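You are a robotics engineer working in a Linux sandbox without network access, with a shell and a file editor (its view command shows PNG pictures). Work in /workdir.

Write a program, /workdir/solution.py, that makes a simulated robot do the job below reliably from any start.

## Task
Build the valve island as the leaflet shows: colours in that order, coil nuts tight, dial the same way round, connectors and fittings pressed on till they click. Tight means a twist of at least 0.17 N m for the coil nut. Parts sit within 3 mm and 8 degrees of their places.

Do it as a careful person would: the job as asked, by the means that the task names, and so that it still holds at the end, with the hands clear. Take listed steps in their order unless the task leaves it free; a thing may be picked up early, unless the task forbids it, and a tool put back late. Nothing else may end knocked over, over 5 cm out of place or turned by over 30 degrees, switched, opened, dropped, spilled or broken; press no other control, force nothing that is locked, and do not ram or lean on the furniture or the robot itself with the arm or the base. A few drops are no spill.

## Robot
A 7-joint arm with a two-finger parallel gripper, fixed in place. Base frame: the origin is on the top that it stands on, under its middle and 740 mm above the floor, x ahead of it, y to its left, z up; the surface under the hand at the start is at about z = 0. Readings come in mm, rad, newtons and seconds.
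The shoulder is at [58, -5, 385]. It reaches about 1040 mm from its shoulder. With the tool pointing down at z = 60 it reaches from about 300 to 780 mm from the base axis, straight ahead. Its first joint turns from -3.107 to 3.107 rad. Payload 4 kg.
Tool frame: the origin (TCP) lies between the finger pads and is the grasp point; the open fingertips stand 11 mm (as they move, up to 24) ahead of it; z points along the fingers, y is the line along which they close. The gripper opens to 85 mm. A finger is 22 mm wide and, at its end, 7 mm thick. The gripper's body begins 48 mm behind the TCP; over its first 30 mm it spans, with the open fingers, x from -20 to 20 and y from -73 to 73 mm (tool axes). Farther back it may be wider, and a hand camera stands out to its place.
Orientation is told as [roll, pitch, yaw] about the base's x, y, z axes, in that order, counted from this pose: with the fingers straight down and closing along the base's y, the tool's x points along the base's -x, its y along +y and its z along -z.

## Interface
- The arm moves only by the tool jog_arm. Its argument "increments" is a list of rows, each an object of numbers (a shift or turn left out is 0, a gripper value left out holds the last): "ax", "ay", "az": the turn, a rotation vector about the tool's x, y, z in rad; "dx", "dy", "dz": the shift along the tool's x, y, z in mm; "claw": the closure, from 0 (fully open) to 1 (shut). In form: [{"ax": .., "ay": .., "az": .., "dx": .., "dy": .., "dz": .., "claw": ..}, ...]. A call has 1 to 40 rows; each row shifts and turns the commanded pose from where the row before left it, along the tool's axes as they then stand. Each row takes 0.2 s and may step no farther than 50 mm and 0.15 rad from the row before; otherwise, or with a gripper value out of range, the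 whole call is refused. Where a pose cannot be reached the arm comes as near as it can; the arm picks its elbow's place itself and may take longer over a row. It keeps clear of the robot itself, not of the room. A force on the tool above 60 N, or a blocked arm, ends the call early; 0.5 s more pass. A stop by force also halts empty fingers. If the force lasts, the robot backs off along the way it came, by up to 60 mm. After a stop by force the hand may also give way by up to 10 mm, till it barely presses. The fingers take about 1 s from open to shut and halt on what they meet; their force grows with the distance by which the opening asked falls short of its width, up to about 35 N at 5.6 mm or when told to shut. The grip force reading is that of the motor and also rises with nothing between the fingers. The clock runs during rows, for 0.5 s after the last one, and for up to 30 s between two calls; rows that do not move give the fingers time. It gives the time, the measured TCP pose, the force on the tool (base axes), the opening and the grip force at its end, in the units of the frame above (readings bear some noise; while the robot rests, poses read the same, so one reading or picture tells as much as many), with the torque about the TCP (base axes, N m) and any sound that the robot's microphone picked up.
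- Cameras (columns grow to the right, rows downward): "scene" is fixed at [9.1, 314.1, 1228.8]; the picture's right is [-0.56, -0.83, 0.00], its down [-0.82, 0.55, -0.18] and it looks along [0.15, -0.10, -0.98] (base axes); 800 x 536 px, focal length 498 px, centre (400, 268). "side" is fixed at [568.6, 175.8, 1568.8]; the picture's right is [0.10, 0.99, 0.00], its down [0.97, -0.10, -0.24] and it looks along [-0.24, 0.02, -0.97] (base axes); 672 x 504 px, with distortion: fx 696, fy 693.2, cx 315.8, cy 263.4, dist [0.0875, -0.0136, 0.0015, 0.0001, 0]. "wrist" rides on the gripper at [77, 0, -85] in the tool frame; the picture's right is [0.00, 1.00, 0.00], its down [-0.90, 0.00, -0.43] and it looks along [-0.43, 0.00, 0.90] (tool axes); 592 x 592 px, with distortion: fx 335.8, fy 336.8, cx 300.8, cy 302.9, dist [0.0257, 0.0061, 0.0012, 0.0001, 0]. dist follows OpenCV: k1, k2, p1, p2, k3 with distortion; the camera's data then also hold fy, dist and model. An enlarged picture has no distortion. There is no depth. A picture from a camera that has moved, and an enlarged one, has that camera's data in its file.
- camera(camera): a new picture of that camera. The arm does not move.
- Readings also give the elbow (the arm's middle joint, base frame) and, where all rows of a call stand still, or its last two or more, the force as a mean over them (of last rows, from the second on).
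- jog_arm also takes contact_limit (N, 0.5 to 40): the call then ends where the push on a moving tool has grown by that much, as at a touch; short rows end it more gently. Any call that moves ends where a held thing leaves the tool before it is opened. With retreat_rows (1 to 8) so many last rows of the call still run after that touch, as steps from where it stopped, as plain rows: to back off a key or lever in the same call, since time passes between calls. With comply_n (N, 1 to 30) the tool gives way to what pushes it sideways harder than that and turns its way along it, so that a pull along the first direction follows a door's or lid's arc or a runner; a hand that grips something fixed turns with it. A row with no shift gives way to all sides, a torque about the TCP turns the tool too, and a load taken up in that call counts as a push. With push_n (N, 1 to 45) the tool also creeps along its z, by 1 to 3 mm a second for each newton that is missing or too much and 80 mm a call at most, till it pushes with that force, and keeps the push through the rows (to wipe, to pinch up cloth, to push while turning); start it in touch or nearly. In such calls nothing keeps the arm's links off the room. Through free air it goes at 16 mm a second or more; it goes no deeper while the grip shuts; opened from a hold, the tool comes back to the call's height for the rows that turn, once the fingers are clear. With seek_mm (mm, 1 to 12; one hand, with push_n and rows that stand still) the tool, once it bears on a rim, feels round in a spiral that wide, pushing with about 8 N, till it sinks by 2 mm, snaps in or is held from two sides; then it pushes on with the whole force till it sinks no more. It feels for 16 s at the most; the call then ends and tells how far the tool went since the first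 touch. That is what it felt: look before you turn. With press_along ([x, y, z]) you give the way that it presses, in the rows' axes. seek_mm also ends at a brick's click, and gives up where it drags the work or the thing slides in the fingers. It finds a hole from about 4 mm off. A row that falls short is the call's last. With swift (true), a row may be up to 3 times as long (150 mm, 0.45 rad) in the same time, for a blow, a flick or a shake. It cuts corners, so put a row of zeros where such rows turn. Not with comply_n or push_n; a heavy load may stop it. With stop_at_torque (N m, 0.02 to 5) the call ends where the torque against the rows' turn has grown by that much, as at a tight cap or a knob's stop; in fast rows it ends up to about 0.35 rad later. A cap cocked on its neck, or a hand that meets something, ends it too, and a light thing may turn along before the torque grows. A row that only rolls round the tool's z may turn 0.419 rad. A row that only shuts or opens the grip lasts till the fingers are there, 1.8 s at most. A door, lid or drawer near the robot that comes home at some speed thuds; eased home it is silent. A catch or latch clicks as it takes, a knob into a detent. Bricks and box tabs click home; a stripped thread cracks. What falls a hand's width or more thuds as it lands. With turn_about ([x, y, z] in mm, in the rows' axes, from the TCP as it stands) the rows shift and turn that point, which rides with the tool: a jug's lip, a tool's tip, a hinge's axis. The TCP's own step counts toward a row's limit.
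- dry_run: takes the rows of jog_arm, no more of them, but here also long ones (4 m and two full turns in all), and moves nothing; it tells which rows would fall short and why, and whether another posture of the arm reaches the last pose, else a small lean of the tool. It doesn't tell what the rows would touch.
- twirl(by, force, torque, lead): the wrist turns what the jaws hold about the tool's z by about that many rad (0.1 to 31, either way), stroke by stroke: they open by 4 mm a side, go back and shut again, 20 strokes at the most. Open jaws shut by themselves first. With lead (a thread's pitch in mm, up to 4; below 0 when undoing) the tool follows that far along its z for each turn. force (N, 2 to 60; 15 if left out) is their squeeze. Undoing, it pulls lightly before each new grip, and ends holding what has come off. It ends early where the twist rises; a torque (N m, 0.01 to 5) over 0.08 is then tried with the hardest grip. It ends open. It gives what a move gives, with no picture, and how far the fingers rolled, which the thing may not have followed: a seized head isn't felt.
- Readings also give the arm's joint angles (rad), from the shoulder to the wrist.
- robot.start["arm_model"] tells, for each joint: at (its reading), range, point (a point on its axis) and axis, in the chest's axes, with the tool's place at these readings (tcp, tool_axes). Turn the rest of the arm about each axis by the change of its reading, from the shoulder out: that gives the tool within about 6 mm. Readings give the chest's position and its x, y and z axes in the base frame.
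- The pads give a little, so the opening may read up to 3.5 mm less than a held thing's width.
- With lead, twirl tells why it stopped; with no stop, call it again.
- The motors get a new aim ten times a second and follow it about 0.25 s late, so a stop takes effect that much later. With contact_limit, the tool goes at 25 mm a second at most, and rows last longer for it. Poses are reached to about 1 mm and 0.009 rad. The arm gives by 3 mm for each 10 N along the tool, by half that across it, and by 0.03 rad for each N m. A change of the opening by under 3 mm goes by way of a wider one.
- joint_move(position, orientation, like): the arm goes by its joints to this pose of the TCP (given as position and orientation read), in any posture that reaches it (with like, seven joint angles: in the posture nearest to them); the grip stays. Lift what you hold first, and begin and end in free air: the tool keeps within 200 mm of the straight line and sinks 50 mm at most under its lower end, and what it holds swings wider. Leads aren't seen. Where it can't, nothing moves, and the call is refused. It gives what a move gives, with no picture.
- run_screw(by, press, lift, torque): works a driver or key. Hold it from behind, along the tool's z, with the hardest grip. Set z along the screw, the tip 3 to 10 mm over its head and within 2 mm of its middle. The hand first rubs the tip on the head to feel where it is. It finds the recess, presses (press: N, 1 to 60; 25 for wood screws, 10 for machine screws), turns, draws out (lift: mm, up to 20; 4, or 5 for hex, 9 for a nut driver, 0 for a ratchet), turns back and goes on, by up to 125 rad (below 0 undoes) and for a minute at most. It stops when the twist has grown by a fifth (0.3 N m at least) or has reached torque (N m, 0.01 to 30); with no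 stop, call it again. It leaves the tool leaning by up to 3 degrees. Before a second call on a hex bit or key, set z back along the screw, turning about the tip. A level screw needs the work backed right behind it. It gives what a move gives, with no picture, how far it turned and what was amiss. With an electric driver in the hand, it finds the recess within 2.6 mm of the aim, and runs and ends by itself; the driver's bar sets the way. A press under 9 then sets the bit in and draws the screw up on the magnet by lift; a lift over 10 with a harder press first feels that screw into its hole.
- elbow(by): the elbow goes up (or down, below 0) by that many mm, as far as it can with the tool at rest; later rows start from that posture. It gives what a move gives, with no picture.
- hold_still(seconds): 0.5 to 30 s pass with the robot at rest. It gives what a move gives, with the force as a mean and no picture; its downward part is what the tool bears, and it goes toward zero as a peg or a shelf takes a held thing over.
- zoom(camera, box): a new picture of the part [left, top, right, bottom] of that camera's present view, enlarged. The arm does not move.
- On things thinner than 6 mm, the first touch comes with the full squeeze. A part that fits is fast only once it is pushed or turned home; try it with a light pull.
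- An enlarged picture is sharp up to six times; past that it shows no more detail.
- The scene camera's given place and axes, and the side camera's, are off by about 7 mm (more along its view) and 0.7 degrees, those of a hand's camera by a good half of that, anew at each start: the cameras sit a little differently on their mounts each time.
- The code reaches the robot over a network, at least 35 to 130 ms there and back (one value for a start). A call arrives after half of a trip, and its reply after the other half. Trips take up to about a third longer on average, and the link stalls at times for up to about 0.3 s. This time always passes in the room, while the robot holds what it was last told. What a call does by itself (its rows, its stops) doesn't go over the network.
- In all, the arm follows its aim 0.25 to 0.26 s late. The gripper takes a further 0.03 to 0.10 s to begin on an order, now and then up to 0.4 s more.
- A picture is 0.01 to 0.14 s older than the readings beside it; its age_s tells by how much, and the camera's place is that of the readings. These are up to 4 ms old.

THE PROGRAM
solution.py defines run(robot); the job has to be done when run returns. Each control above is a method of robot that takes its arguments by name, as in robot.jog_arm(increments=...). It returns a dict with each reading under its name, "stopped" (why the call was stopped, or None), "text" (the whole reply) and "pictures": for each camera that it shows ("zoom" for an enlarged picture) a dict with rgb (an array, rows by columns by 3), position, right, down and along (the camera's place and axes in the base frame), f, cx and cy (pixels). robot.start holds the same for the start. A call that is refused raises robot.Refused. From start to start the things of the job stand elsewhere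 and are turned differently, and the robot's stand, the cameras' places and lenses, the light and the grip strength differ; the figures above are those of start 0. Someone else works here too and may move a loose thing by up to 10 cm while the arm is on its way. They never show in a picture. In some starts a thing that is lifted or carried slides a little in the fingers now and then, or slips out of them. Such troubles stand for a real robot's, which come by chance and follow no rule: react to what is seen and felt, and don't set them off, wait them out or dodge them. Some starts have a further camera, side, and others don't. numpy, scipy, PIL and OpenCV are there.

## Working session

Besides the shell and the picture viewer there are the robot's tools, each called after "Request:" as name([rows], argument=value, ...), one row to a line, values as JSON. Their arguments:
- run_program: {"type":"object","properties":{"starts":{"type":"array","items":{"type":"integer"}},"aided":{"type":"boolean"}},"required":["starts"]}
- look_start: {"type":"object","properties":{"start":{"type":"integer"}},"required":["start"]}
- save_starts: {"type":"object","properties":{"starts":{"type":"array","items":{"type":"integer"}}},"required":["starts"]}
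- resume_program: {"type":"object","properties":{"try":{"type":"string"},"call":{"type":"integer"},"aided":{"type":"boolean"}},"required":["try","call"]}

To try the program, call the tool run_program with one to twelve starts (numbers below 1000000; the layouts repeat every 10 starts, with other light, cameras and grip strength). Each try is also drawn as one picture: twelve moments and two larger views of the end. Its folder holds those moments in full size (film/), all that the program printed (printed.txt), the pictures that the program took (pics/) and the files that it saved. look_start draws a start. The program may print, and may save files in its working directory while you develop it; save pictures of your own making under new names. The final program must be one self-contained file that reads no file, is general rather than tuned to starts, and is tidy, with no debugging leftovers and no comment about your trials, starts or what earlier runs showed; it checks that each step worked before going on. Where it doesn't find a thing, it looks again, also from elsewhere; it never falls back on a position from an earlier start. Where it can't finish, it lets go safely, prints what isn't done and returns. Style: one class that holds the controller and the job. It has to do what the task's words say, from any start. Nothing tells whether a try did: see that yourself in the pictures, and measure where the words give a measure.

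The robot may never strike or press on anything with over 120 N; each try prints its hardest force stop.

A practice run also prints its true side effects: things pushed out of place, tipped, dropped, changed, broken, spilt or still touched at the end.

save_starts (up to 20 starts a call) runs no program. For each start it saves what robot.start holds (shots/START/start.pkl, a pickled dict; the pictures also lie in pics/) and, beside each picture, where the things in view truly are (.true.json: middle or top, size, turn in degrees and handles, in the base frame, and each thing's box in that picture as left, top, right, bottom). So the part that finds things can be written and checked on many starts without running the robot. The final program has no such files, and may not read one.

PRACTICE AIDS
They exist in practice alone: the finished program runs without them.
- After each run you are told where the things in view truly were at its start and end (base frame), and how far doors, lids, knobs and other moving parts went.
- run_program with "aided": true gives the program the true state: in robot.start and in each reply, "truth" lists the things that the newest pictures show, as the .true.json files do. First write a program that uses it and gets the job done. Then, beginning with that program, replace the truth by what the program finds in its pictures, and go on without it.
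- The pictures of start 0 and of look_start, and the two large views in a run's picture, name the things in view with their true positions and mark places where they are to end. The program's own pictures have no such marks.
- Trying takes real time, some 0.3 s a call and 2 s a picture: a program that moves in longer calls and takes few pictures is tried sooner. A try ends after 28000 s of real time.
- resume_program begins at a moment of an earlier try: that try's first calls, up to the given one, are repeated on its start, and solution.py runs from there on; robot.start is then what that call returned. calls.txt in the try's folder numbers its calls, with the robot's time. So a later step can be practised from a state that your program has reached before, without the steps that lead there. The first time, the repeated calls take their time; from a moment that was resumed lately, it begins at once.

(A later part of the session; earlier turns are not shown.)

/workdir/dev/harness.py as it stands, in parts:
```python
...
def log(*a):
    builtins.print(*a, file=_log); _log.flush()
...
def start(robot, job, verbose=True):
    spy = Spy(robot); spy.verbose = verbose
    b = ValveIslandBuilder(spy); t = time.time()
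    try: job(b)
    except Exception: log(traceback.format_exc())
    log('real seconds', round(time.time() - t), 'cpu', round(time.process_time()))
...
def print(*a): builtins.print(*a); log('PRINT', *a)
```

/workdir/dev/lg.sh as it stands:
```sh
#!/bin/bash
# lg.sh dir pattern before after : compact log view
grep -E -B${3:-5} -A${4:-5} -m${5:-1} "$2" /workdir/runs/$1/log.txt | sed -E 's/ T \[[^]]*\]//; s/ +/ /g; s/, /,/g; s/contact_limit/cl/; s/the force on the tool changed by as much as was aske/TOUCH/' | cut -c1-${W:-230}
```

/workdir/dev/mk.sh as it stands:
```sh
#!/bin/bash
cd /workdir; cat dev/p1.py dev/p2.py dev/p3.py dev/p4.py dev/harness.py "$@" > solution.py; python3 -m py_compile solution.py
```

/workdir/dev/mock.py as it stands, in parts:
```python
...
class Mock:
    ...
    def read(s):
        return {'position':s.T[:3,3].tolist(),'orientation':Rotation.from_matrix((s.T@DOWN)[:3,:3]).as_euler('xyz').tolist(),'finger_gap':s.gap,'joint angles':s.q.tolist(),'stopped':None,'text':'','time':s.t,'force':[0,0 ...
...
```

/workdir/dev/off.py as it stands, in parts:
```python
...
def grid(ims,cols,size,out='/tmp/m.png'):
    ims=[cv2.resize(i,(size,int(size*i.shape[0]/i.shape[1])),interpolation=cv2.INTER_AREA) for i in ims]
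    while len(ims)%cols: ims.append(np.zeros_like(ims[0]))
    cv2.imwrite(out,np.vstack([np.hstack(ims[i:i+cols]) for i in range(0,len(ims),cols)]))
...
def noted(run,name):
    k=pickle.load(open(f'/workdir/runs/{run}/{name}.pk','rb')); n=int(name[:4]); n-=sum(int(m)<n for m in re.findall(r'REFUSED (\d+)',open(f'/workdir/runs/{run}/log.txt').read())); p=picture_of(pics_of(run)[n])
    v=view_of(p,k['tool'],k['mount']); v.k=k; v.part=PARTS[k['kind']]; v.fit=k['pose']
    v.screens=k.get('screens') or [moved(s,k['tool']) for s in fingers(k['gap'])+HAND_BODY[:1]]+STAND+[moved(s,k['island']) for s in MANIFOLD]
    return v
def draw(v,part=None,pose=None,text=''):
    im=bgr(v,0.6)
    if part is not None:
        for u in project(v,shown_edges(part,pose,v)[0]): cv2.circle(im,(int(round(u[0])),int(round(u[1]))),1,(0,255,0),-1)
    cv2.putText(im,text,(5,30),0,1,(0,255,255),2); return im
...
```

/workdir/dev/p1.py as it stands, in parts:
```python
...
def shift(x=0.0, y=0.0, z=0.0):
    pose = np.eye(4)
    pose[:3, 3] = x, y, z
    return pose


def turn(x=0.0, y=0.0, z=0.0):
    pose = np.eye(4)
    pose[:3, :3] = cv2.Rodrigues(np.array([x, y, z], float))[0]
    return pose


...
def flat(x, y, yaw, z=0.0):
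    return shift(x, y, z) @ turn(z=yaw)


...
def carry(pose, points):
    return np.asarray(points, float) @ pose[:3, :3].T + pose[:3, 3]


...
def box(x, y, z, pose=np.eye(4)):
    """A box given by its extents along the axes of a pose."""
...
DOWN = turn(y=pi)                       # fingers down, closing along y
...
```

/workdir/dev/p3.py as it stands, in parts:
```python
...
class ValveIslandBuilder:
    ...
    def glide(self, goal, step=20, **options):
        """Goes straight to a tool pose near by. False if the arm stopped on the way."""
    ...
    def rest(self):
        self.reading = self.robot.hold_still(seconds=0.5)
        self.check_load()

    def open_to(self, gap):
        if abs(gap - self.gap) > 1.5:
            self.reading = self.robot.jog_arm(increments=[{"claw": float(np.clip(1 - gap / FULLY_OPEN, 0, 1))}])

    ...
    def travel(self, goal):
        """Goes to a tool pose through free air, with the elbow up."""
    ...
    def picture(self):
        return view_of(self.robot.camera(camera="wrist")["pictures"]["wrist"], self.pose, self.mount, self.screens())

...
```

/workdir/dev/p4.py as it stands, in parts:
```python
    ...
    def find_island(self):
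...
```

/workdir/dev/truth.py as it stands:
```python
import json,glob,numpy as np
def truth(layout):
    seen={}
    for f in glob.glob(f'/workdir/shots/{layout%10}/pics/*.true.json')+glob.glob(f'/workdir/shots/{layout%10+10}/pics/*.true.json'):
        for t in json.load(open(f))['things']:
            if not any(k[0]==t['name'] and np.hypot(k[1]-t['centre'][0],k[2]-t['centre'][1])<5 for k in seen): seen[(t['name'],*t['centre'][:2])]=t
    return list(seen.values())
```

```bash
cd /workdir && grep -n -E "^(PRINT|located|lying|alone|move|take|=====|walls|leaflet|in hand|confirm)" runs/024_start51/log.txt | awk -F: '$1>600' | cut -c1-170 | head -60; grep -E "^(walls|leaflet)" runs/024_start51/log.txt
```

```text
632:===== ('nut', None) 1201.6 954
637:located ('nut', None) [ 376.45 -323.98    0.      0.      0.     -0.  ] 0.75 0.9
638:alone (('connector', None), np.float64(5.6))
639:take [ 376.45 -323.98   26.46    0.     -0.    135.  ] hold [  0.     0.    26.46   0.    -0.   135.  ]
643:confirm [-0.59 -0.48  0.    0.    0.    0.  ] 0.77
646:confirm [ 0.29  0.18  0.    0.    0.   -0.  ] 0.81
654:in hand [-0.31 -0.52  0.   -0.11 -0.17  0.  ] 0.87 wide [-0.74 -0.09 -1.12 -0.98 -1.02  0.02] 0.89 gap 23.3
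735:===== ('nut', None) 1424.5 1127
739:located ('nut', None) [ 168.53 -310.74    0.      0.      0.      0.01] 0.79 1.1
740:alone (('nut', None), np.float64(2.8))
741:take [ 168.53 -310.74   28.96    0.     -0.    105.01] hold [  0.     0.    28.96   0.    -0.   105.  ]
745:confirm [-0.27 -0.03  0.    0.    0.   -0.  ] 0.78
748:confirm [-0.23 -0.01  0.    0.    0.    0.  ] 0.79
755:in hand [ 0.03 -0.   -0.   -0.24 -0.14  0.  ] 0.83 wide [-0.14  0.71 -1.11 -0.82 -0.31  0.01] 0.87 gap 23.7
836:===== ('connector', None) 1648.3 1303
840:located ('connector', None) [451.92   3.25   0.     0.     0.    -0.86] 0.82 0.4
841:alone (('connector', None), np.float64(0.5))
842:take [451.92   3.25  31.01   0.    -0.   179.14] hold [  0.     0.    31.01   0.    -0.   180.  ]
846:confirm [-0.02 -0.31  0.    0.    0.   -0.05] 0.86
849:confirm [-0.2  -0.08  0.    0.    0.    0.01] 0.91
856:in hand [-0.07  0.02  0.01  0.03 -0.18  0.02] 0.86 wide [-0.89 -0.18 -1.1   0.14 -0.36  0.05] 0.88 gap 22.2
875:===== ('connector', None) 1687.7 1345
881:located ('connector', None) [ 380.93 -267.38    0.     -0.     -0.   -156.72] 0.8 0.2
882:alone (('connector', None), np.float64(0.5))
883:take [ 380.93 -267.38   31.01    0.     -0.     23.28] hold [  0.     0.    31.01   0.    -0.   180.  ]
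887:confirm [-0.12  0.05  0.    0.    0.    0.74] 0.86
890:confirm [-0.02 -0.34  0.    0.    0.   -0.  ] 0.91
895:PRINT connector: it slipped out of the fingers
901:located ('connector', None) [ 436.12 -207.09   10.9    88.37   20.04   20.04] 0.8 0.9
904:lying [ 436.08 -207.11   10.9    88.4    19.84   19.84] 1.57 0.81
905:alone (('connector', None), np.float64(0.4))
906:move [ 444.73 -234.77   26.85   25.35   40.02  -61.19] lean 0.79 width 30 to tilt 0.0
910:confirm [0.08 0.   0.22 0.   0.33 0.  ] 0.85
913:confirm [ 0.27  0.    0.43 -0.    0.    0.  ] 0.57
918:in hand [-0.11  0.38 -0.3   0.37  0.03  0.05] 0.56 wide [-0.1   3.68 -1.17  9.16  0.05  0.03] 0.72 gap 30.0
923:in hand [-0.03 -0.04  0.02 -0.11  0.07  0.04] 0.72 wide [ 0.07 -4.64  0.18 -4.4   0.1   0.04] 0.76 gap 30.0
932:located ('connector', None) [ 462.44 -268.93    0.      0.      0.    134.59] 0.8 0.4
937:lying [ 462.31 -268.92    0.      0.      0.    134.81] 0.0 0.77
938:alone (('connector', None), np.float64(0.6))
939:take [ 462.31 -268.92   31.01    0.     -0.    134.81] hold [ 0.    0.   31.01 -0.   -0.    0.  ]
945:confirm [ 0.23 -0.13  0.    0.    0.    0.11] 0.81
948:confirm [-0.47  0.28  0.    0.    0.    0.  ] 0.87
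956:in hand [ 0.35  0.   -0.01 -0.1   0.16  0.08] 0.85 wide [ 0.35  0.01  0.35 -0.08 -1.01  0.14] 0.87 gap 22.1
968:===== ('connector', None) 1856.4 1500
974:located ('connector', None) [ 466.35 -436.57    0.      0.      0.     26.92] 0.77 0.5
978:lying [ 466.39 -436.47    0.      0.      0.     26.57] 0.0 0.75
979:alone (('connector', None), np.float64(0.5))
980:take [ 468.1  -435.61   30.94   -6.14   -1.45 -153.32] hold [  1.92  -0.    30.94   7.2   -0.   179.86]
987:confirm [ 0.07 -0.34  0.    0.    0.    0.3 ] 0.87
990:confirm [-0.17  0.03  0.    0.    0.   -0.  ] 0.93
996:PRINT connector: it slipped out of the fingers
1004:located ('connector', None) [ 644.86 -197.35   10.9   -15.59   89.02   15.59] 0.68 0.5
1008:lying [ 644.91 -197.4    10.9   -15.74   89.     15.74] 1.57 0.73
1009:alone (('connector', None), np.float64(0.4))
1010:PRINT connector: the hand cannot get at it
1014:located ('connector', None) [ 644.97 -197.17   10.9   -15.74   89.     15.74] 0.68 0.4
1018:lying [ 645.   -197.28   10.9   -15.89   88.98   15.89] 1.57 0.73
1019:alone (('connector', None), np.float64(0.5))
1020:PRINT connector: the hand cannot get at it
1024:located ('connector', None) [ 644.71 -197.32   10.9   -15.65   89.01   15.65] 0.67 0.4
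leaflet [495.    54.69   0.     0.     0.     2.65] ('blue', 'red', 'green', 'yellow') [('silencer', 0.0), ('silencer', 0.0), ('cap', 0.0), ('gauge', np.float64(-0.0))]
walls [array([-303.5,    0. ]), array([   0. , -811.5]), array([919.5,   0. ]), array([  0. , 947.5])]
```

View /workdir/runs/024_start51/film.png

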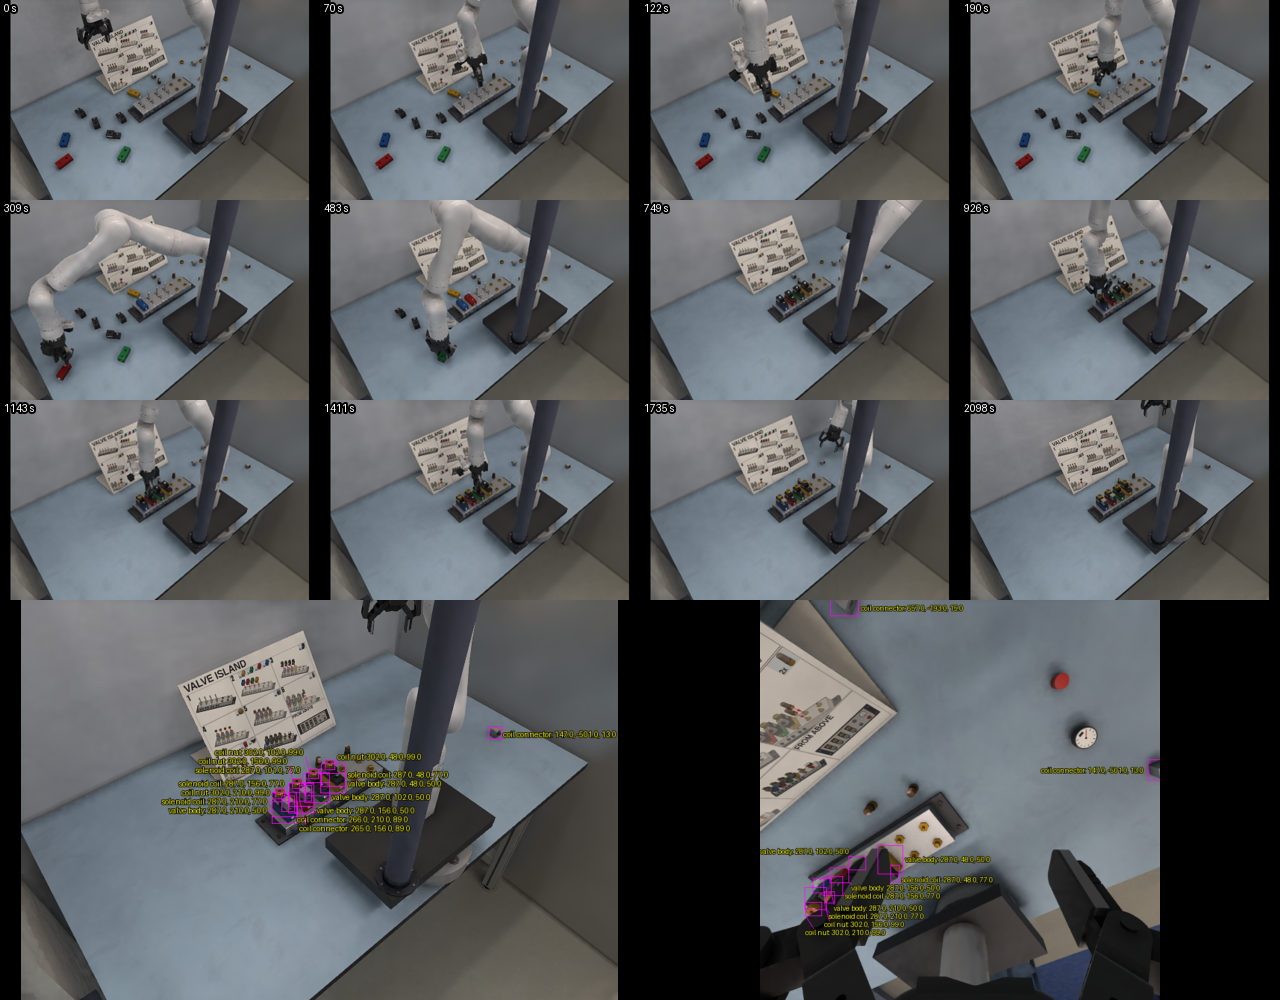

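```bash
cd /workdir && W=200 dev/lg.sh 024_start51 "slipped out" 5 0 3 | cut -c1-210; W=200 dev/lg.sh 024_start57 "slipped out" 5 22 1 | cut -c1-210; grep -h "^walls" runs/024_start5?/log.txt runs/023*/log.txt | sed 's/array//g; s/ //g' | sort | uniq -c
```

```text
confirm [-0.26 -0.07 0. 0. 0. -0.02] 0.93
 143 jog_arm 1 t 261.7 [270.4,654.7,34.0] [0.002,0.038,1.689] F [-0.6,0.1,-0.6] gap 30.0 26.2 q [1.28,1.36,0.06,0.63,-0.04,1.18,-2.7] 
 144 jog_arm 5 t 263.3 [270.4,658.5,95.4] [0.0,0.038,1.689] F [-0.6,-0.2,-0.1] gap 28.8 1.4 q [1.27,1.28,0.03,0.6,-0.02,1.29,-2.71] 
 145 joint_move 0 t 264.4 [265.5,645.2,71.4] [0.021,0.082,1.69] F [0.1,-2.2,-5.9] gap 0.0 20.8 q [1.28,1.32,0.04,0.61,-0.02,1.3,-2.71] dq 0.13 the held thing left the tool; the commanded pose is now t
 146 jog_arm 1 t 266.6 [266.3,647.1,75.8] [0.016,0.072,1.69] F [-0.5,-0.4,0.2] gap 38.0 0.0 q [1.28,1.31,0.04,0.61,-0.03,1.29,-2.71] 
PRINT red body: it slipped out of the fingers
--
confirm [-0.02 -0.34 0. 0. 0. -0. ] 0.91
 849 jog_arm 1 t 1711.3 [381.3,-268.7,30.7] [-0.001,0.0,0.417] F [-0.5,-0.7,-0.2] gap 22.1 25.5 q [-0.68,0.91,0.04,1.96,-0.1,0.28,-1.93] 
 850 jog_arm 5 t 1712.8 [380.6,-267.5,89.8] [-0.001,0.0,0.417] F [-0.2,-0.3,0.9] gap 9.0 1.3 q [-0.68,0.77,0.03,1.97,-0.05,0.41,-1.98] 
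 851 joint_move 0 t 1713.8 [382.1,-268.4,90.4] [-0.007,-0.002,0.417] F [0.8,-0.2,1.5] gap 0.0 21.3 q [-0.67,0.76,0.04,1.96,-0.06,0.4,-1.97] dq 0.22 the held thing left the tool; the commanded pose is 
 852 jog_arm 1 t 1715.0 [380.4,-267.3,89.5] [-0.004,0.0,0.417] F [-0.9,-0.4,0.0] gap 30.0 0.0 q [-0.67,0.77,0.04,1.97,-0.06,0.4,-1.97] 
PRINT connector: it slipped out of the fingers
--
 942 jog_arm 1 t 1902.9 [468.8,-436.2,30.9] [0.0,-0.079,-2.674] F [0.0,-0.5,0.0] gap 22.0 25.6 q [-0.77,1.14,0.03,1.21,0.06,0.82,1.2] 
 943 jog_arm 5 t 1904.5 [471.9,-433.6,90.6] [0.0,-0.079,-2.674] F [0.0,0.1,0.1] gap 22.0 25.9 q [-0.76,1.04,0.03,1.22,0.06,0.91,1.2] 
 944 joint_move 0 t 1906.0 [472.0,-434.4,210.2] [0.0,-0.079,-2.674] F [-0.2,0.3,0.0] gap 22.0 26.2 q [-0.77,0.87,0.02,1.14,0.07,1.15,1.22] dq 0.01 
 945 joint_move 0 t 1909.0 [498.3,-106.2,217.0] [-0.011,-0.045,-2.889] F [1.0,0.1,0.9] gap 0.1 20.2 q [-0.24,0.58,-0.0,1.72,0.02,0.88,0.47] dq 0.05 the held thing left the tool; the commanded pose is 
 946 jog_arm 1 t 1910.2 [498.5,-107.1,217.0] [-0.011,-0.045,-2.889] F [1.3,0.5,0.5] gap 29.6 0.0 q [-0.24,0.58,-0.0,1.72,0.02,0.88,0.47] 
PRINT connector: it slipped out of the fingers
 249 jog_arm 1 t 439.1 [426.3,335.2,34.1] [0.0,0.0,1.47] F [-0.4,-0.8,0.5] gap 28.0 34.2 q [0.76,0.97,0.04,1.68,-0.07,0.49,-2.35] 
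 250 jog_arm 6 t 440.9 [427.2,335.1,93.9] [0.0,0.0,1.47] F [-0.1,-0.7,-0.9] gap 28.0 33.5 q [0.76,0.85,0.04,1.68,-0.05,0.61,-2.37] 
 251 joint_move 0 t 442.4 [427.6,333.6,170.1] [-0.002,0.0,1.47] F [0.5,0.0,-1.7] gap 28.0 33.8 q [0.77,0.71,0.05,1.65,-0.05,0.78,-2.36] dq 0.01 
 252 joint_move 0 t 445.5 [354.8,325.6,169.5] [0.0,-0.002,2.379] F [-0.2,1.0,0.0] gap 0.0 20.8 q [0.85,0.62,0.03,1.86,-0.03,0.66,-1.57] dq 0.65 the held thing left the tool; the commanded pose is now 
 253 jog_arm 1 t 446.9 [355.1,325.6,169.4] [0.0,0.0,2.379] F [-0.1,0.0,0.2] gap 35.9 0.0 q [0.85,0.62,0.03,1.86,-0.03,0.66,-1.57] 
PRINT coil: it slipped out of the fingers
 254 joint_move 0 t 452.3 [367.1,308.1,232.7] [-0.002,0.447,-2.358] F [-0.2,0.2,0.1] gap 35.9 0.0 q [0.76,0.34,-0.03,2.26,0.09,0.09,-0.09] dq 0.09 
 255 jog_arm 1 t 453.6 [367.1,308.1,232.6] [-0.002,0.447,-2.358] F [-0.4,-0.3,0.2] gap 85.2 0.0 q [0.76,0.34,-0.03,2.26,0.09,0.09,-0.09] 
 256 hold_still 0 {'seconds': 0.5} t 454.7 [367.1,308.1,232.6] [-0.002,0.447,-2.358] F [0.1,0.6,-1.0] gap 85.2 0.0 q [0.76,0.34,-0.03,2.26,0.09,0.09,-0.09] 
 258 joint_move 0 t 456.8 [360.8,330.0,126.7] [-0.002,0.445,-2.358] F [-0.1,0.3,0.6] gap 85.2 0.0 q [0.87,0.66,0.03,2.31,-0.03,-0.28,-0.04] dq 0.01 
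 259 hold_still 0 {'seconds': 0.5} t 457.8 [361.0,330.2,127.1] [-0.002,0.447,-2.358] F [0.1,0.2,0.7] gap 85.2 0.0 q [0.87,0.66,0.03,2.31,-0.03,-0.27,-0.04] 
located ('coil',None) [388.88 337.92 0. 0. 0. -75.69] 0.74 0.2
 262 joint_move 0 t 467.5 [404.8,378.2,98.2] [0.002,-0.293,-2.294] F [1.1,-0.5,-0.3] gap 85.2 0.1 q [0.84,1.04,0.01,1.24,-0.0,1.16,0.02] dq 0.01 
 263 hold_still 0 {'seconds': 0.5} t 468.5 [404.8,378.2,98.3] [0.002,-0.293,-2.294] F [0.7,-0.1,0.4] gap 85.2 0.1 q [0.84,1.04,0.01,1.24,-0.0,1.16,0.02] 
lying [388.9 337.81 0. 0. 0. -75.9 ] 0.0 0.81
alone (('coil',None),np.float64(0.5))
take [387.68 342.66 33.69 0. -0. 104.1 ] hold [ -5. 0. 33.69 0. -0. 180. ]
 265 jog_arm 1 t 476.8 [404.8,378.2,98.2] [0.002,-0.293,-2.294] F [-0.2,0.1,0.5] gap 41.8 0.2 q [0.84,1.04,0.01,1.24,-0.0,1.16,0.02] 
 266 joint_move 0 t 483.7 [387.9,343.1,93.7] [0.002,0.0,1.82] F [-0.8,-0.3,0.4] gap 41.8 0.1 q [0.82,0.82,0.03,1.76,-0.04,0.56,-2.09] dq 0.04 
 267 hold_still 0 {'seconds': 0.5} t 484.7 [387.8,343.0,93.6] [0.002,0.0,1.822] F [-0.3,0.7,-0.9] gap 41.8 0.0 q [0.82,0.83,0.03,1.76,-0.04,0.56,-2.09] 
confirm [-0.1 -0.05 0. 0. 0. 0.05] 0.89
 269 jog_arm 13 {'cl': 5} t 488.0 [386.7,342.8,34.7] [0.002,0.0,1.822] F [-0.9,0.6,0.8] gap 41.8 0.0 q [0.83,0.95,0.03,1.76,-0.06,0.44,-2.08] 
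 270 hold_still 0 {'seconds': 0.5} t 489.0 [386.8,342.8,35.1] [0.002,0.0,1.822] F [0.2,-0.4,0.3] gap 41.8 0.1 q [0.83,0.95,0.03,1.76,-0.06,0.44,-2.08] 
confirm [ 0.44 0.01 0. 0. 0. -0. ] 0.89
 272 jog_arm 1 t 490.3 [386.8,342.9,35.1] [0.002,0.0,1.815] F [0.3,0.1,1.2] gap 28.3 32.8 q [0.83,0.95,0.03,1.76,-0.06,0.44,-2.08] 
 273 jog_arm 6 t 492.0 [386.1,343.1,93.2] [0.002,0.0,1.815] F [-0.4,0.2,-1.8] gap 28.3 34.4 q [0.83,0.82,0.03,1.77,-0.04,0.55,-2.1] 
PRINT coil: there is no free way for the arm
 274 joint_move 0 t 503.7 [316.7,461.2,75.2] [0.0,0.002,-0.53] F [0.6,-0.7,-1.0] gap 28.3 33.7 q [1.05,0.93,-0.01,1.56,0.01,0.65,1.54] dq 0.02 
      1 walls[([-296.,0.]),([0.,-816.]),([916.,0.]),([0.,944.])]
      1 walls[([-296.,0.]),([0.,-856.]),([916.,0.]),([0.,896.])]
      1 walls[([-296.,0.]),([0.,-912.]),([916.,0.]),([0.,848.])]
      3 walls[([-299.5,0.]),([0.,-711.5]),([919.5,0.]),([0.,1051.5])]
      1 walls[([-299.5,0.]),([0.,-819.5]),([919.5,0.]),([0.,947.5])]
      1 walls[([-299.5,0.]),([0.,-863.5]),([923.5,0.]),([0.,899.5])]
      1 walls[([-299.5,0.]),([0.,-911.5]),([919.5,0.]),([0.,851.5])]
      2 walls[([-300.,0.]),([0.,-708.]),([916.,0.]),([0.,1048.])]
      1 walls[([-300.,0.]),([0.,-808.]),([916.,0.]),([0.,944.])]
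      1 walls[([-300.,0.]),([0.,-816.]),([920.,0.]),([0.,944.])]
      1 walls[([-303.5,0.]),([0.,-711.5]),([919.5,0.]),([0.,1051.5])]
      1 walls[([-303.5,0.]),([0.,-811.5]),([915.5,0.]),([0.,947.5])]
      1 walls[([-303.5,0.]),([0.,-811.5]),([919.5,0.]),([0.,947.5])]
      1 walls[([0.,748.]),([-300.,0.]),([0.,-1008.]),([912.,0.])]
      1 walls[([0.,751.5]),([-299.5,0.]),([0.,-1011.5]),([915.5,0.])]
```

```bash
cd /workdir && cat dev/tort.py; cat dev/tlie.py; cat dev/mock.py
```

```text
def near_truth(b, spot):
    for t in b.robot.truth or []:
        t = t if isinstance(t, dict) else {}
        if 'centre' in t and np.hypot(t['centre'][0] - spot[0], t['centre'][1] - spot[1]) < 35: log('      truth', {k: v for k, v in t.items() if k in ('name', 'centre', 'yaw', 'tilt', 'size')})
def right_it(b, name, spot, flip):
    part = PARTS[name[0]]
    for i in range(7):
        thing = b.inspect(name, spot); near_truth(b, spot)
        if thing is None:
            log('TT', name, 'NOT PROVEN', [(t.name, round(t.unlike[name], 1)) for t in b.things if norm(t.spot - spot) < 30]); return False
        log('TT', name, 'tilt', round(tilt_of(thing.pose), 2), thing.spot[:2])
        if flip and abs(tilt_of(thing.pose) - 1.57) < 0.2:
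            solids = b.obstacles(thing); head = resting(part, ON_HEAD)
            for hold, width, end in holds_for_moving(part, thing.pose, head):
                if b.best_way_round(thing.pose, (0,), hold, width, solids) and next(b.settings(part, thing.spot, end, hold, width, solids), None) is not None and b.can_reach(thing.pose @ hold @ shift(z=-HOVER), width + PICK_PLAY):
                    log('TT flipping'); b.pick(thing, thing.pose @ hold, width, end); b.set_aside(); spot = b.things[-1].spot; flip = False; break
            if not flip:
                b.forget(b.things[-1]); continue
        if tilt_of(thing.pose) < 0.2: return True
        b.move_aside(thing); spot = b.things[-1].spot
def torture(b):
    rng = np.random.default_rng(int(b.robot.start['pictures']['wrist']['rgb'].sum()))
    b.take_stock()
    stack = round(b.island[1, 3]) in (210, 10, 110)
    pick = [0, 4, 8, 12] if stack else [16, 18, 19]
    order = [b.steps[i] for i in pick]; b.steps = order + [s for i, s in enumerate(b.steps) if i not in pick]
    for name, seat in order:
        log('=====', name, b.reading['time'])
        for n in range(1 if stack else 2):
            try:
                b.fetch(name); known = [t.spot for t in b.things]; put = b.plan_setting()
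                pose = shift(z=75) @ put @ turn(y=rng.choice([-1, 1]) * rng.uniform(0.55, 0.75)) @ turn(x=rng.uniform(-0.3, 0.3))
                for k in range(8):
                    cand = shift(*put[:3, 3]) @ turn(z=k * pi / 4) @ shift(*-put[:3, 3]) @ pose
                    if b.room_at(cand, b.obstacles(), 85) > 10 and b.can_reach(cand): break
                b.travel(cand); b.load = None; b.open_to(85); b.rest()
                b.fall = (cand[:3, 3], cand[:3, 3]); b.fallen.add(name); b.look_round_fall()
                new = sorted([t for t in b.things if all(norm(t.spot - k) > 25 for k in known)], key=lambda t: norm(t.spot - cand[:3, 3]))
                log('TT dropped', name, cand[:3, 3], [(t.name, round(t.unlike[name], 1), t.spot[:2]) for t in new])
                if new: log('TT result', name, right_it(b, name, new[0].spot, name[0] != 'body' and (name[0] == 'nut' or rng.random() < 0.5)))
            except RuntimeError as e:
                log('TT TROUBLE', name, e); b.free_hand()
        try: b.mount_part(name, seat)
        except RuntimeError as e:
            log('TT MOUNT FAILED', name, e); b.free_hand()
            if stack: return
        b.steps.pop(0)
def run(robot): start(robot, torture)
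import sys,os
args=sys.argv[1:]; sys.argv=sys.argv[:1]; __name__='x'
exec(open('/workdir/dev/tplan.py').read())
rng=np.random.default_rng(int(args[0])); N=int(args[1]); kinds=args[2:] or list(PARTS)
for kind in kinds:
  part=PARTS[kind]
  for ri,rest in enumerate(part.rests):
    res=[]
    for n in range(N):
        L=rng.integers(10); b=world(L); fake(b); r=b.robot; b.glide(shift(z=50)@b.aim)
        steps=steps_of(b); k=[i for i,(nm,s) in enumerate(steps) if nm[0]==kind][-1]; name,seat=steps[k]
        for nm,s in steps[:k]: b.mounted+=[moved(x,s) for x in PARTS[nm[0]].solids]
        own=[t for t in b.things if t.name==name]
        if not own: continue
        src=own[rng.integers(len(own))].spot
        done={nm[0] for nm,s in steps[:k+1]}; b.things=[t for t in b.things if t.name[0] not in done and t.spot[0]>-50]
        for _ in range(100):
            spot=src+rng.random()**2*(seat[:3,3]-src)+rng.normal(0,25,3); pose=flat(*spot[:2],rng.random()*7)@rest
            if os.environ.get('WALL'):
                y=ISLAND_Y[L]; side=np.sign(src[1]-y+100); edge=y+540 if side>0 else y-812; pose=shift(0,edge+side*15-side*(side*carry(pose,part.points)[:,1]).max())@pose
                if clearance(carry(pose,part.points),[o for o in b.obstacles() if not any(o is w for w in b.walls)])>2: break
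            if clearance(carry(pose,part.points),b.obstacles())>2: break
        b.things.append(thing_at(name,pose)); t0=time.process_time(); b.survey=lambda o=0:None
        try: b.steps=steps[k:]; b.fetch(name); b.line_up(seat); res.append(f'{b.msg.count("[")//2}/{time.process_time()-t0:.0f}s')
        except RuntimeError as e: import traceback; e=str(e)+' '+str([f.name for f in traceback.extract_tb(e.__traceback__)][1:]); res.append('FAIL'); print('   ',kind,ri,'L',L,pose[:2,3].round(),'yaw',round(yaw_of(pose@inv(rest)),2),'room',round(clearance(carry(pose,part.points),b.obstacles(b.things[-1]),99)),b.msg[:200],e)
    print(kind,ri,f'{tilt_of(rest):.2f}',*res,flush=True)
import sys,pickle,glob,time
sys.path.insert(0,'/workdir/dev')
exec(''.join(open(f'/workdir/dev/p{i}.py').read() for i in (1,2,3,4)))
from truth import truth
np.set_printoptions(precision=2, suppress=True, linewidth=220)
def six(T): return np.r_[T[:3, 3], np.degrees(rotvec(T))]
def log(*a): pass
def note(*a): pass
ISLAND_Y=[310,210,310,10,210,160,110,310,210,310]
class Mock:
    class Refused(Exception): pass
    def __init__(s,L):
        s.start=pickle.load(open(f'/workdir/shots/{L}/start.pkl','rb')); s.arm=arm_of(s.start)
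        s.q=np.array(s.start['joint angles']); s.gap=85.; s.t=0; s.moves=0
        s.T=shift(*s.start['position']); s.T[:3,:3]=Rotation.from_euler('xyz',s.start['orientation']).as_matrix(); s.T=s.T@DOWN
    def read(s):
        return {'position':s.T[:3,3].tolist(),'orientation':Rotation.from_matrix((s.T@DOWN)[:3,:3]).as_euler('xyz').tolist(),'finger_gap':s.gap,'joint angles':s.q.tolist(),'stopped':None,'text':'','time':s.t,'force':[0,0,0]}
    def joint_move(s,position,orientation,like):
        s.T=shift(*position); s.T[:3,:3]=Rotation.from_euler('xyz',orientation).as_matrix(); s.T=s.T@DOWN
        s.t+=np.abs(np.array(like)-s.q).max()/0.29+1; s.q=np.array(like); s.moves+=1; return s.read()
    def hold_still(s,seconds): s.t+=seconds; return s.read()
    def jog_arm(s,increments,**k):
        for r in increments:
            s.T=s.T@nudge([r.get(k,0) for k in ('dx','dy','dz','ax','ay','az')]); s.t+=0.2
            if 'claw' in r: s.gap=85*(1-r['claw']) if r['claw']<1 else s.width
        q=solve_joints(s.arm,s.T,s.q,[0.6,0.2,1.2,0.2,1,0.2,0.4])
        if q is None: print('   !! glide unreachable')
        else: s.q=q
        return s.read()
def tool_of(p):
    T=shift(*p['tcp']); T[:3,:3]=Rotation.from_euler('xyz',p['ori']).as_matrix(); return T@DOWN
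def fittings_of(L,b):
    import os
    if os.path.exists(f'/tmp/seen{L}.pkl'):
        t,b.on_table=pickle.load(open(f'/tmp/seen{L}.pkl','rb')); return t
    for f in sorted(glob.glob(f'/workdir/runs/009_start2{L}/s?.pkl')):
        p=pickle.load(open(f,'rb')); T=tool_of(p)
        C=np.eye(4); C[:3]=np.column_stack([p[k] for k in ('right','down','along','position')])
        b.robot.T=T; b.reading=b.robot.read(); v=view_of(p,T,inv(T)@C,b.screens()); b.find_walls(v); b.scan(v)
    pickle.dump((b.things,b.on_table),open(f'/tmp/seen{L}.pkl','wb')); return b.things
def world(L):
    b=ValveIslandBuilder(Mock(L)); b.island=flat(302,ISLAND_Y[L],0)
    leaf=pickle.load(open('/workdir/dev/leaflets.pkl','rb'))[L]
    b.unseen=[]; b.leaflet=[moved(s,leaf) for s in LEAFLET_ROOM]; b.mounted=[moved(s,b.island) for s in MANIFOLD]
    T=b.robot.T; seen=fittings_of(L,b); b.robot.T=T; b.reading=b.robot.read()
    things=[]
    for t in truth(L):
        kind={'valve body':'body','solenoid coil':'coil','coil nut':'nut','coil connector':'connector'}.get(t['name'])
        if kind: things.append(thing_at((kind,'red' if kind=='body' else None),flat(*t['centre'][:2],np.radians(t['yaw']+90))@shift(-PARTS[kind].middle[0])))
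    for t in seen:
        if t.name[0] in ('silencer','cap','gauge') and t.unlike[t.name]<3: things.append(thing_at(t.name,flat(*t.spot[:2],1.0)))
    b.things=things; y=ISLAND_Y[L]
    b.walls=[box((far+7,far+400),(-1500,1500),(-20,1500),turn(z=a)) for a,far in ((0,720),(pi/2,y+540),(pi,100),(-pi/2,812-y))]
    b.on_table|=(HANDY_SPOTS[:,0]<690)&(HANDY_SPOTS[:,1]>y-790)&(HANDY_SPOTS[:,1]<y+510)
    return b
```

```bash
cd /workdir && grep -l "cannot get at\|NOT PROVEN\|not to be found" runs/023*/log.txt; grep -H -E "TT dropped" runs/023*/log.txt | sed -E 's/np.float64//g; s/array//g; s/ +/ /g' | cut -c10-200 | awk 'length>0' | head -50; W=220 dev/lg.sh 018_start49 "60 N|above" 3 1 1
```

```text
runs/023_start43/log.txt
runs/023_start45/log.txt
runs/023_start47/log.txt
start41/log.txt:TT dropped ('body', 'blue') [456.77 318.59 108.6 ] [(('body', 'blue'), (0.7), ([439.52, 286.93]))]
start41/log.txt:TT dropped ('coil', None) [405.8 341.64 108.9 ] [(('coil', None), (0.4), ([423.09, 263.87])), (('nut', None), (6.1), ([382.57, 175.11]))]
start41/log.txt:TT dropped ('nut', None) [ 283.85 -281.14 101.4 ] [(('nut', None), (1.1), ([ 236.86, -217.97]))]
start41/log.txt:TT dropped ('connector', None) [416.13 71.51 106.1 ] []
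start43/log.txt:TT dropped ('body', 'blue') [280.7 406.43 108.4 ] [(('body', 'blue'), (1.2), ([375.31, 517.61])), (('body', 'yellow'), (11.2), ([327.66, 209.23]))]
start44/log.txt:TT dropped ('body', 'blue') [ 425.39 -292.13 108.2 ] [(('body', 'blue'), (0.6), ([ 412.82, -370.06]))]
start44/log.txt:TT dropped ('nut', None) [ 427.77 -308.95 101.2 ] [(('nut', None), (0.5), ([ 459.58, -375.24]))]
start44/log.txt:TT dropped ('connector', None) [ 398.35 -343.57 105.5 ] []
start45/log.txt:TT dropped ('silencer', None) [418.37 -36.05 106.3 ] [(('silencer', None), (1.6), ([386.16, -96.68]))]
start45/log.txt:TT dropped ('silencer', None) [420.09 -0.87 106.6 ] []
start45/log.txt:TT dropped ('gauge', None) [ 190.16 -334.93 110.8 ] []
start46/log.txt:TT dropped ('body', 'blue') [457.78 319.49 109.1 ] [(('body', 'blue'), (0.8), ([460.82, 395.19]))]
start46/log.txt:TT dropped ('coil', None) [350.85 283.43 109.7 ] [(('coil', None), (0.7), ([246.81, 323.63])), (('cap', None), (5.5), ([440.52, 79.32]))]
start46/log.txt:TT dropped ('nut', None) [ 204.35 -373.04 102.5 ] [(('nut', None), (1.0), ([ 164.33, -300.48])), (('gauge', None), (6.2), ([ 305.2 , -567.53]))]
start46/log.txt:TT dropped ('connector', None) [ 195.37 -338.15 105.9 ] [(('connector', None), (0.5), ([ 45.28, -396.12]))]
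start47/log.txt:TT dropped ('silencer', None) [428.08 156.05 106.5 ] [(('silencer', None), (1.4), ([479.7 , 352.35]))]
start47/log.txt:TT dropped ('silencer', None) [412.25 191.4 106.6 ] [(('coil', None), (2.8), ([457.46, 510.27]))]
start47/log.txt:TT dropped ('cap', None) [ 425.11 -377.58 107.1 ] [(('cap', None), (0.2), ([ 366.45, -352.79]))]
start47/log.txt:TT dropped ('cap', None) [ 396.18 -349.04 106.9 ] []
start47/log.txt:TT dropped ('gauge', None) [419.62 -35.67 111.1 ] [(('silencer', None), (4.9), ([405.39, -26.9 ]))]
start47/log.txt:TT dropped ('gauge', None) [ 358.76 -376.92 111.1 ] [(('silencer', None), (4.5), ([ 406.65, -415.95]))]
start48/log.txt:TT dropped ('body', 'blue') [ 345.01 -417.85 109.1 ] [(('body', 'blue'), (0.5), ([ 327.02, -321.77]))]
start48/log.txt:TT dropped ('coil', None) [ 202.38 -457.76 109.2 ] [(('coil', None), (0.6), ([ 174.61, -370.3 ]))]
start48/log.txt:TT dropped ('nut', None) [ 319.63 -404.09 102. ] [(('nut', None), (1.1), ([ 212.55, -288.46]))]
start48/log.txt:TT dropped ('connector', None) [ 344.8 -437.74 106.4 ] [(('connector', None), (1.1), ([ 242.62, -432.84]))]
start49/log.txt:TT dropped ('silencer', None) [ 190.05 -334.78 106.7 ] [(('silencer', None), (1.2), ([ 154.91, -245.64]))]
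start49/log.txt:TT dropped ('silencer', None) [ 190.19 -335.54 106.1 ] [(('silencer', None), (1.1), ([ 155.35, -339.76]))]
start49/log.txt:TT dropped ('cap', None) [ 387.71 -407.91 106.9 ] [(('cap', None), (0.5), ([ 408.06, -378.31]))]
start49/log.txt:TT dropped ('cap', None) [ 323.81 -404.58 106.5 ] [(('cap', None), (0.4), ([ 356.53, -342.01]))]
start49/log.txt:TT dropped ('gauge', None) [ 538.92 -202.71 111.1 ] [(('coil', None), (3.9), ([ 444.02, -158.62]))]
 488 jog_arm 6 t 1498.8 [179.6,-55.0,83.1] [-0.003,-0.548,-2.749] F [-1.0,-0.7,0.7] gap 29.9 24.8 q [0.16,0.87,0.19,2.44,0.16,0.35,0.23] 
 489 joint_move 0 t 1500.1 [179.5,-55.5,130.1] [-0.003,-0.55,-2.749] F [-1.3,-0.5,0.0] gap 29.9 25.0 q [0.16,0.7,0.2,2.45,0.17,0.52,0.24] dq 0.00 
 490 joint_move 0 t 1502.7 [268.0,-187.2,109.1] [0.049,-0.548,2.663] F [0.4,-1.1,1.1] gap 29.9 25.2 q [-0.54,0.85,0.1,1.91,0.07,0.93,0.11] dq 0.01 
 491 joint_move 0 t 1505.0 [226.4,-355.6,125.3] [0.005,-0.555,1.97] F [-1.3,2.0,2.1] gap 29.9 24.8 q [-1.14,0.97,0.01,1.44,-0.02,1.28,-0.01] dq 0.12 the force on the tool passed its limit at 60 N (the readings are from t
PRINT connector: the arm was stopped on its way
```

```bash
cd /workdir && cat > dev/e6.py <<'E'
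def probe(b):
    b.glide(shift(z=50) @ b.aim, 40); b.unseen = [box((200, 700), (-200, 400), (0, 280))]
    b.find_island(); y = round(b.island[1, 3])
    b.unseen = [box((230, 700), (y - 460, y + 130), (0, 280))]
    tests = [(0, (720, y - 600))] + ([(-pi / 2, (330, y - 812))] if y > 200 else [(pi / 2, (330, y + 540))])
    if y < 100: tests[0] = (0, (720, y + 300))
    for bearing, (px, py) in tests:
        at = flat(px, py, bearing)
        tool = lambda out, z: at @ shift(out, 0, z) @ turn(y=-0.8) @ turn(z=pi) @ DOWN @ shift(z=-24)
        b.travel(tool(-60, 70)); b.rest(); b.picture(); b.open_to(0)
        b.glide(tool(90, 70), 2, contact_limit=3); b.rest()
        log('WALL', bearing, carry(inv(at) @ b.pose, [(0, 0, 24), (11, 0, 24), (-11, 0, 24)]), b.reading['force'])
        b.glide(tool(-30, 70), 10)
        for out in (-10, 12):
            b.glide(tool(out, 25), 10)
            b.glide(tool(out, -8), 2, contact_limit=3); b.rest()
            log('TOP', out, carry(inv(at) @ b.pose, [(0, 0, 24), (11, 0, 24), (-11, 0, 24)]), b.reading['force'])
            b.glide(tool(out - 5, 25), 10)
        b.glide(tool(-60, 70), 10); b.open_to(85)
def run(robot): start(robot, probe)
E
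dev/mk.sh dev/e6.py
```

```text
(no output)
```

Request:
run_program(starts=[0,3])

```text
start 0: the program ran to its end; ended at 87 s after 45 calls; force stops 0; side effects: none; picture: runs/025_start0/film.png
truly, at the start (base frame, mm): valve body middle [174.0, 583.0, 12.0], turned 109.0 degrees; solenoid coil middle [76.0, 306.0, 15.0], turned -141.0 degrees; valve body middle [519.0, 460.0, 12.0], turned -158.0 degrees; solenoid coil middle [365.0, 431.0, 15.0], turned -114.0 degrees; valve body middle [306.0, 654.0, 12.0], turned 171.0 degrees; solenoid coil middle [218.0, 440.0, 15.0], turned -40.0 degrees; valve body middle [373.0, 524.0, 12.0], turned -28.0 degrees; solenoid coil middle [424.0, 684.0, 15.0], turned 15.0 degrees; coil nut middle [379.0, -239.0, 7.0], turned 104.0 degrees; coil connector middle [178.0, 146.0, 13.0], turned -12.0 degrees; coil nut middle [489.0, -114.0, 7.0], turned -155.0 degrees; coil connector middle [68.0, -192.0, 13.0], turned 30.0 degrees; coil nut middle [222.0, -257.0, 7.0], turned 163.0 degrees; coil connector middle [407.0, -49.0, 13.0], turned -68.0 degrees; coil nut middle [322.0, -290.0, 7.0], turned 68.0 degrees; coil connector middle [157.0, -175.0, 13.0], turned 78.0 degrees
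truly, at the end (base frame, mm): valve body middle [174.0, 583.0, 12.0], turned 109.0 degrees; solenoid coil middle [76.0, 306.0, 15.0], turned -141.0 degrees; valve body middle [519.0, 460.0, 12.0], turned -158.0 degrees; solenoid coil middle [365.0, 431.0, 15.0], turned -114.0 degrees; valve body middle [306.0, 654.0, 12.0], turned 171.0 degrees; solenoid coil middle [218.0, 440.0, 15.0], turned -40.0 degrees; valve body middle [373.0, 524.0, 12.0], turned -28.0 degrees; solenoid coil middle [424.0, 684.0, 15.0], turned 15.0 degrees; coil nut middle [379.0, -239.0, 7.0], turned 104.0 degrees; coil connector middle [178.0, 146.0, 13.0], turned -12.0 degrees; coil nut middle [489.0, -114.0, 7.0], turned -155.0 degrees; coil connector middle [68.0, -192.0, 13.0], turned 30.0 degrees; coil nut middle [222.0, -257.0, 7.0], turned 163.0 degrees; coil connector middle [407.0, -49.0, 13.0], turned -68.0 degrees; coil nut middle [322.0, -290.0, 7.0], turned 68.0 degrees; coil connector middle [157.0, -175.0, 13.0], turned 78.0 degrees

start 3: the program ran to its end; ended at 87 s after 44 calls; force stops 0; side effects: none; picture: runs/025_start3/film.png
truly, at the start (base frame, mm): valve body middle [199.0, 392.0, 12.0], turned 133.0 degrees; solenoid coil middle [247.0, 291.0, 15.0], turned -74.0 degrees; valve body middle [386.0, 63.0, 12.0], turned -42.0 degrees; solenoid coil middle [192.0, 71.0, 15.0], turned -175.0 degrees; valve body middle [133.0, 248.0, 12.0], turned 173.0 degrees; solenoid coil middle [406.0, -101.0, 15.0], turned 147.0 degrees; valve body middle [343.0, 189.0, 12.0], turned 43.0 degrees; solenoid coil middle [458.0, 361.0, 15.0], turned 20.0 degrees; coil nut middle [421.0, -223.0, 7.0], turned -54.0 degrees; coil connector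 middle [395.0, -313.0, 13.0], turned 6.0 degrees; coil nut middle [163.0, -497.0, 7.0], turned 102.0 degrees; coil connector middle [384.0, -559.0, 13.0], turned 138.0 degrees; coil nut middle [160.0, -290.0, 7.0], turned -49.0 degrees; coil connector middle [333.0, -383.0, 13.0], turned -111.0 degrees; coil nut middle [470.0, -392.0, 7.0], turned 23.0 degrees; coil connector middle [323.0, -638.0, 13.0], turned 3.0 degrees
truly, at the end (base frame, mm): valve body middle [199.0, 392.0, 12.0], turned 133.0 degrees; solenoid coil middle [247.0, 291.0, 15.0], turned -74.0 degrees; valve body middle [386.0, 63.0, 12.0], turned -42.0 degrees; solenoid coil middle [192.0, 71.0, 15.0], turned -175.0 degrees; valve body middle [133.0, 248.0, 12.0], turned 173.0 degrees; solenoid coil middle [406.0, -101.0, 15.0], turned 147.0 degrees; valve body middle [343.0, 189.0, 12.0], turned 43.0 degrees; solenoid coil middle [458.0, 361.0, 15.0], turned 20.0 degrees; coil nut middle [421.0, -223.0, 7.0], turned -54.0 degrees; coil connector middle [395.0, -313.0, 13.0], turned 6.0 degrees; coil nut middle [163.0, -497.0, 7.0], turned 102.0 degrees; coil connector middle [384.0, -559.0, 13.0], turned 138.0 degrees; coil nut middle [160.0, -290.0, 7.0], turned -49.0 degrees; coil connector middle [333.0, -383.0, 13.0], turned -111.0 degrees; coil nut middle [470.0, -392.0, 7.0], turned 23.0 degrees; coil connector middle [323.0, -638.0, 13.0], turned 3.0 degrees
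```

```bash
cd /workdir && for s in 0 3; do grep -A2 -E "^(WALL|TOP|Traceback)" runs/025_start$s/log.txt | grep -v "jog_arm\|^--" | tr -s ' ' | tr '\n' ' ' | sed 's/WALL/\nWALL/g; s/TOP/\nTOP/g'; echo; done; python3 - <<'E'
import cv2,glob,numpy as np
ims=[cv2.imread(f) for s in (0,3) for f in sorted(glob.glob(f'/workdir/runs/025_start{s}/pics/*wrist.png'))[-2:]]
cv2.imwrite('/tmp/m.png',np.hstack([cv2.resize(i,(400,400)) for i in ims]))
E
```

```text
WALL 0 [[ -7.62 0.37 70.54]  [ 0.06 0.36 78.42]  [-15.3 0.38 62.67]] [-1.4, -0.9, -0.5] 
TOP -10 [[ -9.3 0.91 7.76]  [ -1.63 0.91 15.65]  [-16.97 0.9 -0.12]] [0.0, -0.2, 0.4] 
TOP 12 [[ -7.55 -1.18 25.01]  [ 0.24 -1.22 32.77]  [-15.34 -1.14 17.24]] [-0.6, 0.1, 0.1] 
WALL -1.5707963267948966 [[41.43 0.36 71. ]  [49.09 0.36 78.9 ]  [33.78 0.36 63.1 ]] [-0.3, 0.1, 0.2] 
TOP -10 [[-10.48 -0.35 7.78]  [ -2.77 -0.32 15.62]  [-18.2 -0.37 -0.07]] [0.2, -0.1, 0.4] 
TOP 12 [[11.92 -0.65 7.78]  [19.53 -0.7 15.72]  [ 4.3 -0.6 -0.15]] [0.2, 0.1, 0.0] 

WALL 0 [[ -7.82 -0.26 70.45]  [ -0.18 -0.29 78.37]  [-15.45 -0.23 62.53]] [-0.1, -0.1, -0.5] 
TOP -10 [[ -9.95 0.16 7.81]  [ -2.26 0.24 15.67]  [-17.65 0.08 -0.05]] [-0.3, -0.5, 0.2] 
TOP 12 [[ -7.46 -0.3 23.9 ]  [ 0.38 -0.31 31.62]  [-15.29 -0.29 16.18]] [-1.0, 0.0, 0.2] 
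WALL 1.5707963267948966 [[57.1 -0.12 71.76]  [64.77 -0.08 79.65]  [49.43 -0.16 63.88]] [-0.1, 0.3, 0.9] 
TOP -10 [[ -9.07 -0.41 7.9 ]  [ -1.41 -0.46 15.8 ]  [-16.72 -0.35 -0. ]] [-0.5, -0.1, 0.9] 
TOP 12 [[11.38 0.9 -0.55]  [19.02 0.89 7.37]  [ 3.75 0.9 -8.47]] [0.1, 0.9, 0.7] 
```

View /tmp/m.png

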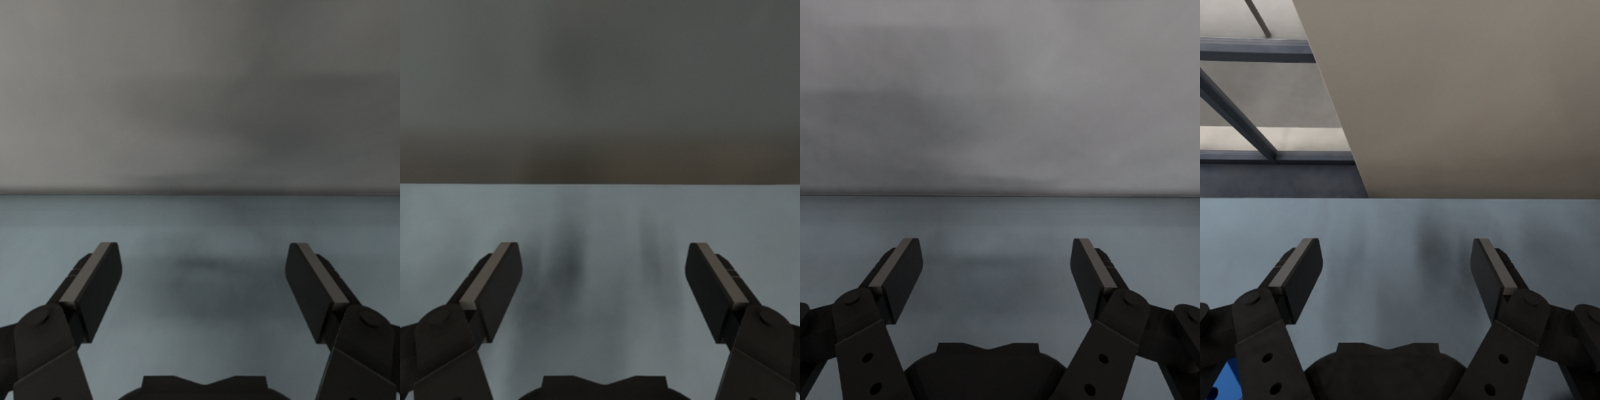

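```bash
cd /workdir; ls runs/024_start51/*.pk | xargs -n1 basename | head -24 | tr '\n' ' '; python3 - <<'E'
exec(open('/workdir/dev/off.py').read())
run='024_start51'
names=[os.path.basename(f)[:-3] for f in sorted(glob.glob(f'/workdir/runs/{run}/*.pk')) if 132<int(os.path.basename(f)[:4])<185]
print(names)
ims=[draw(noted(run,n),text=n) for n in names[:12]]
grid(ims,4,440)
E
```

```text
0090a.pk 0094a.pk 0099a.pk 0103a.pk 0107a.pk 0111b.pk 0114b.pk 0122c.pk 0128d.pk 0135a.pk 0139b.pk 0142b.pk 0154a.pk 0157e.pk 0164b.pk 0167b.pk 0174c.pk 0182a.pk 0185e.pk 0191b.pk 0194b.pk 0203c.pk 0212a.pk 0216e.pk ['0135a', '0139b', '0142b', '0154a', '0157e', '0164b', '0167b', '0174c', '0182a']xargs: basename: terminated by signal 13
```

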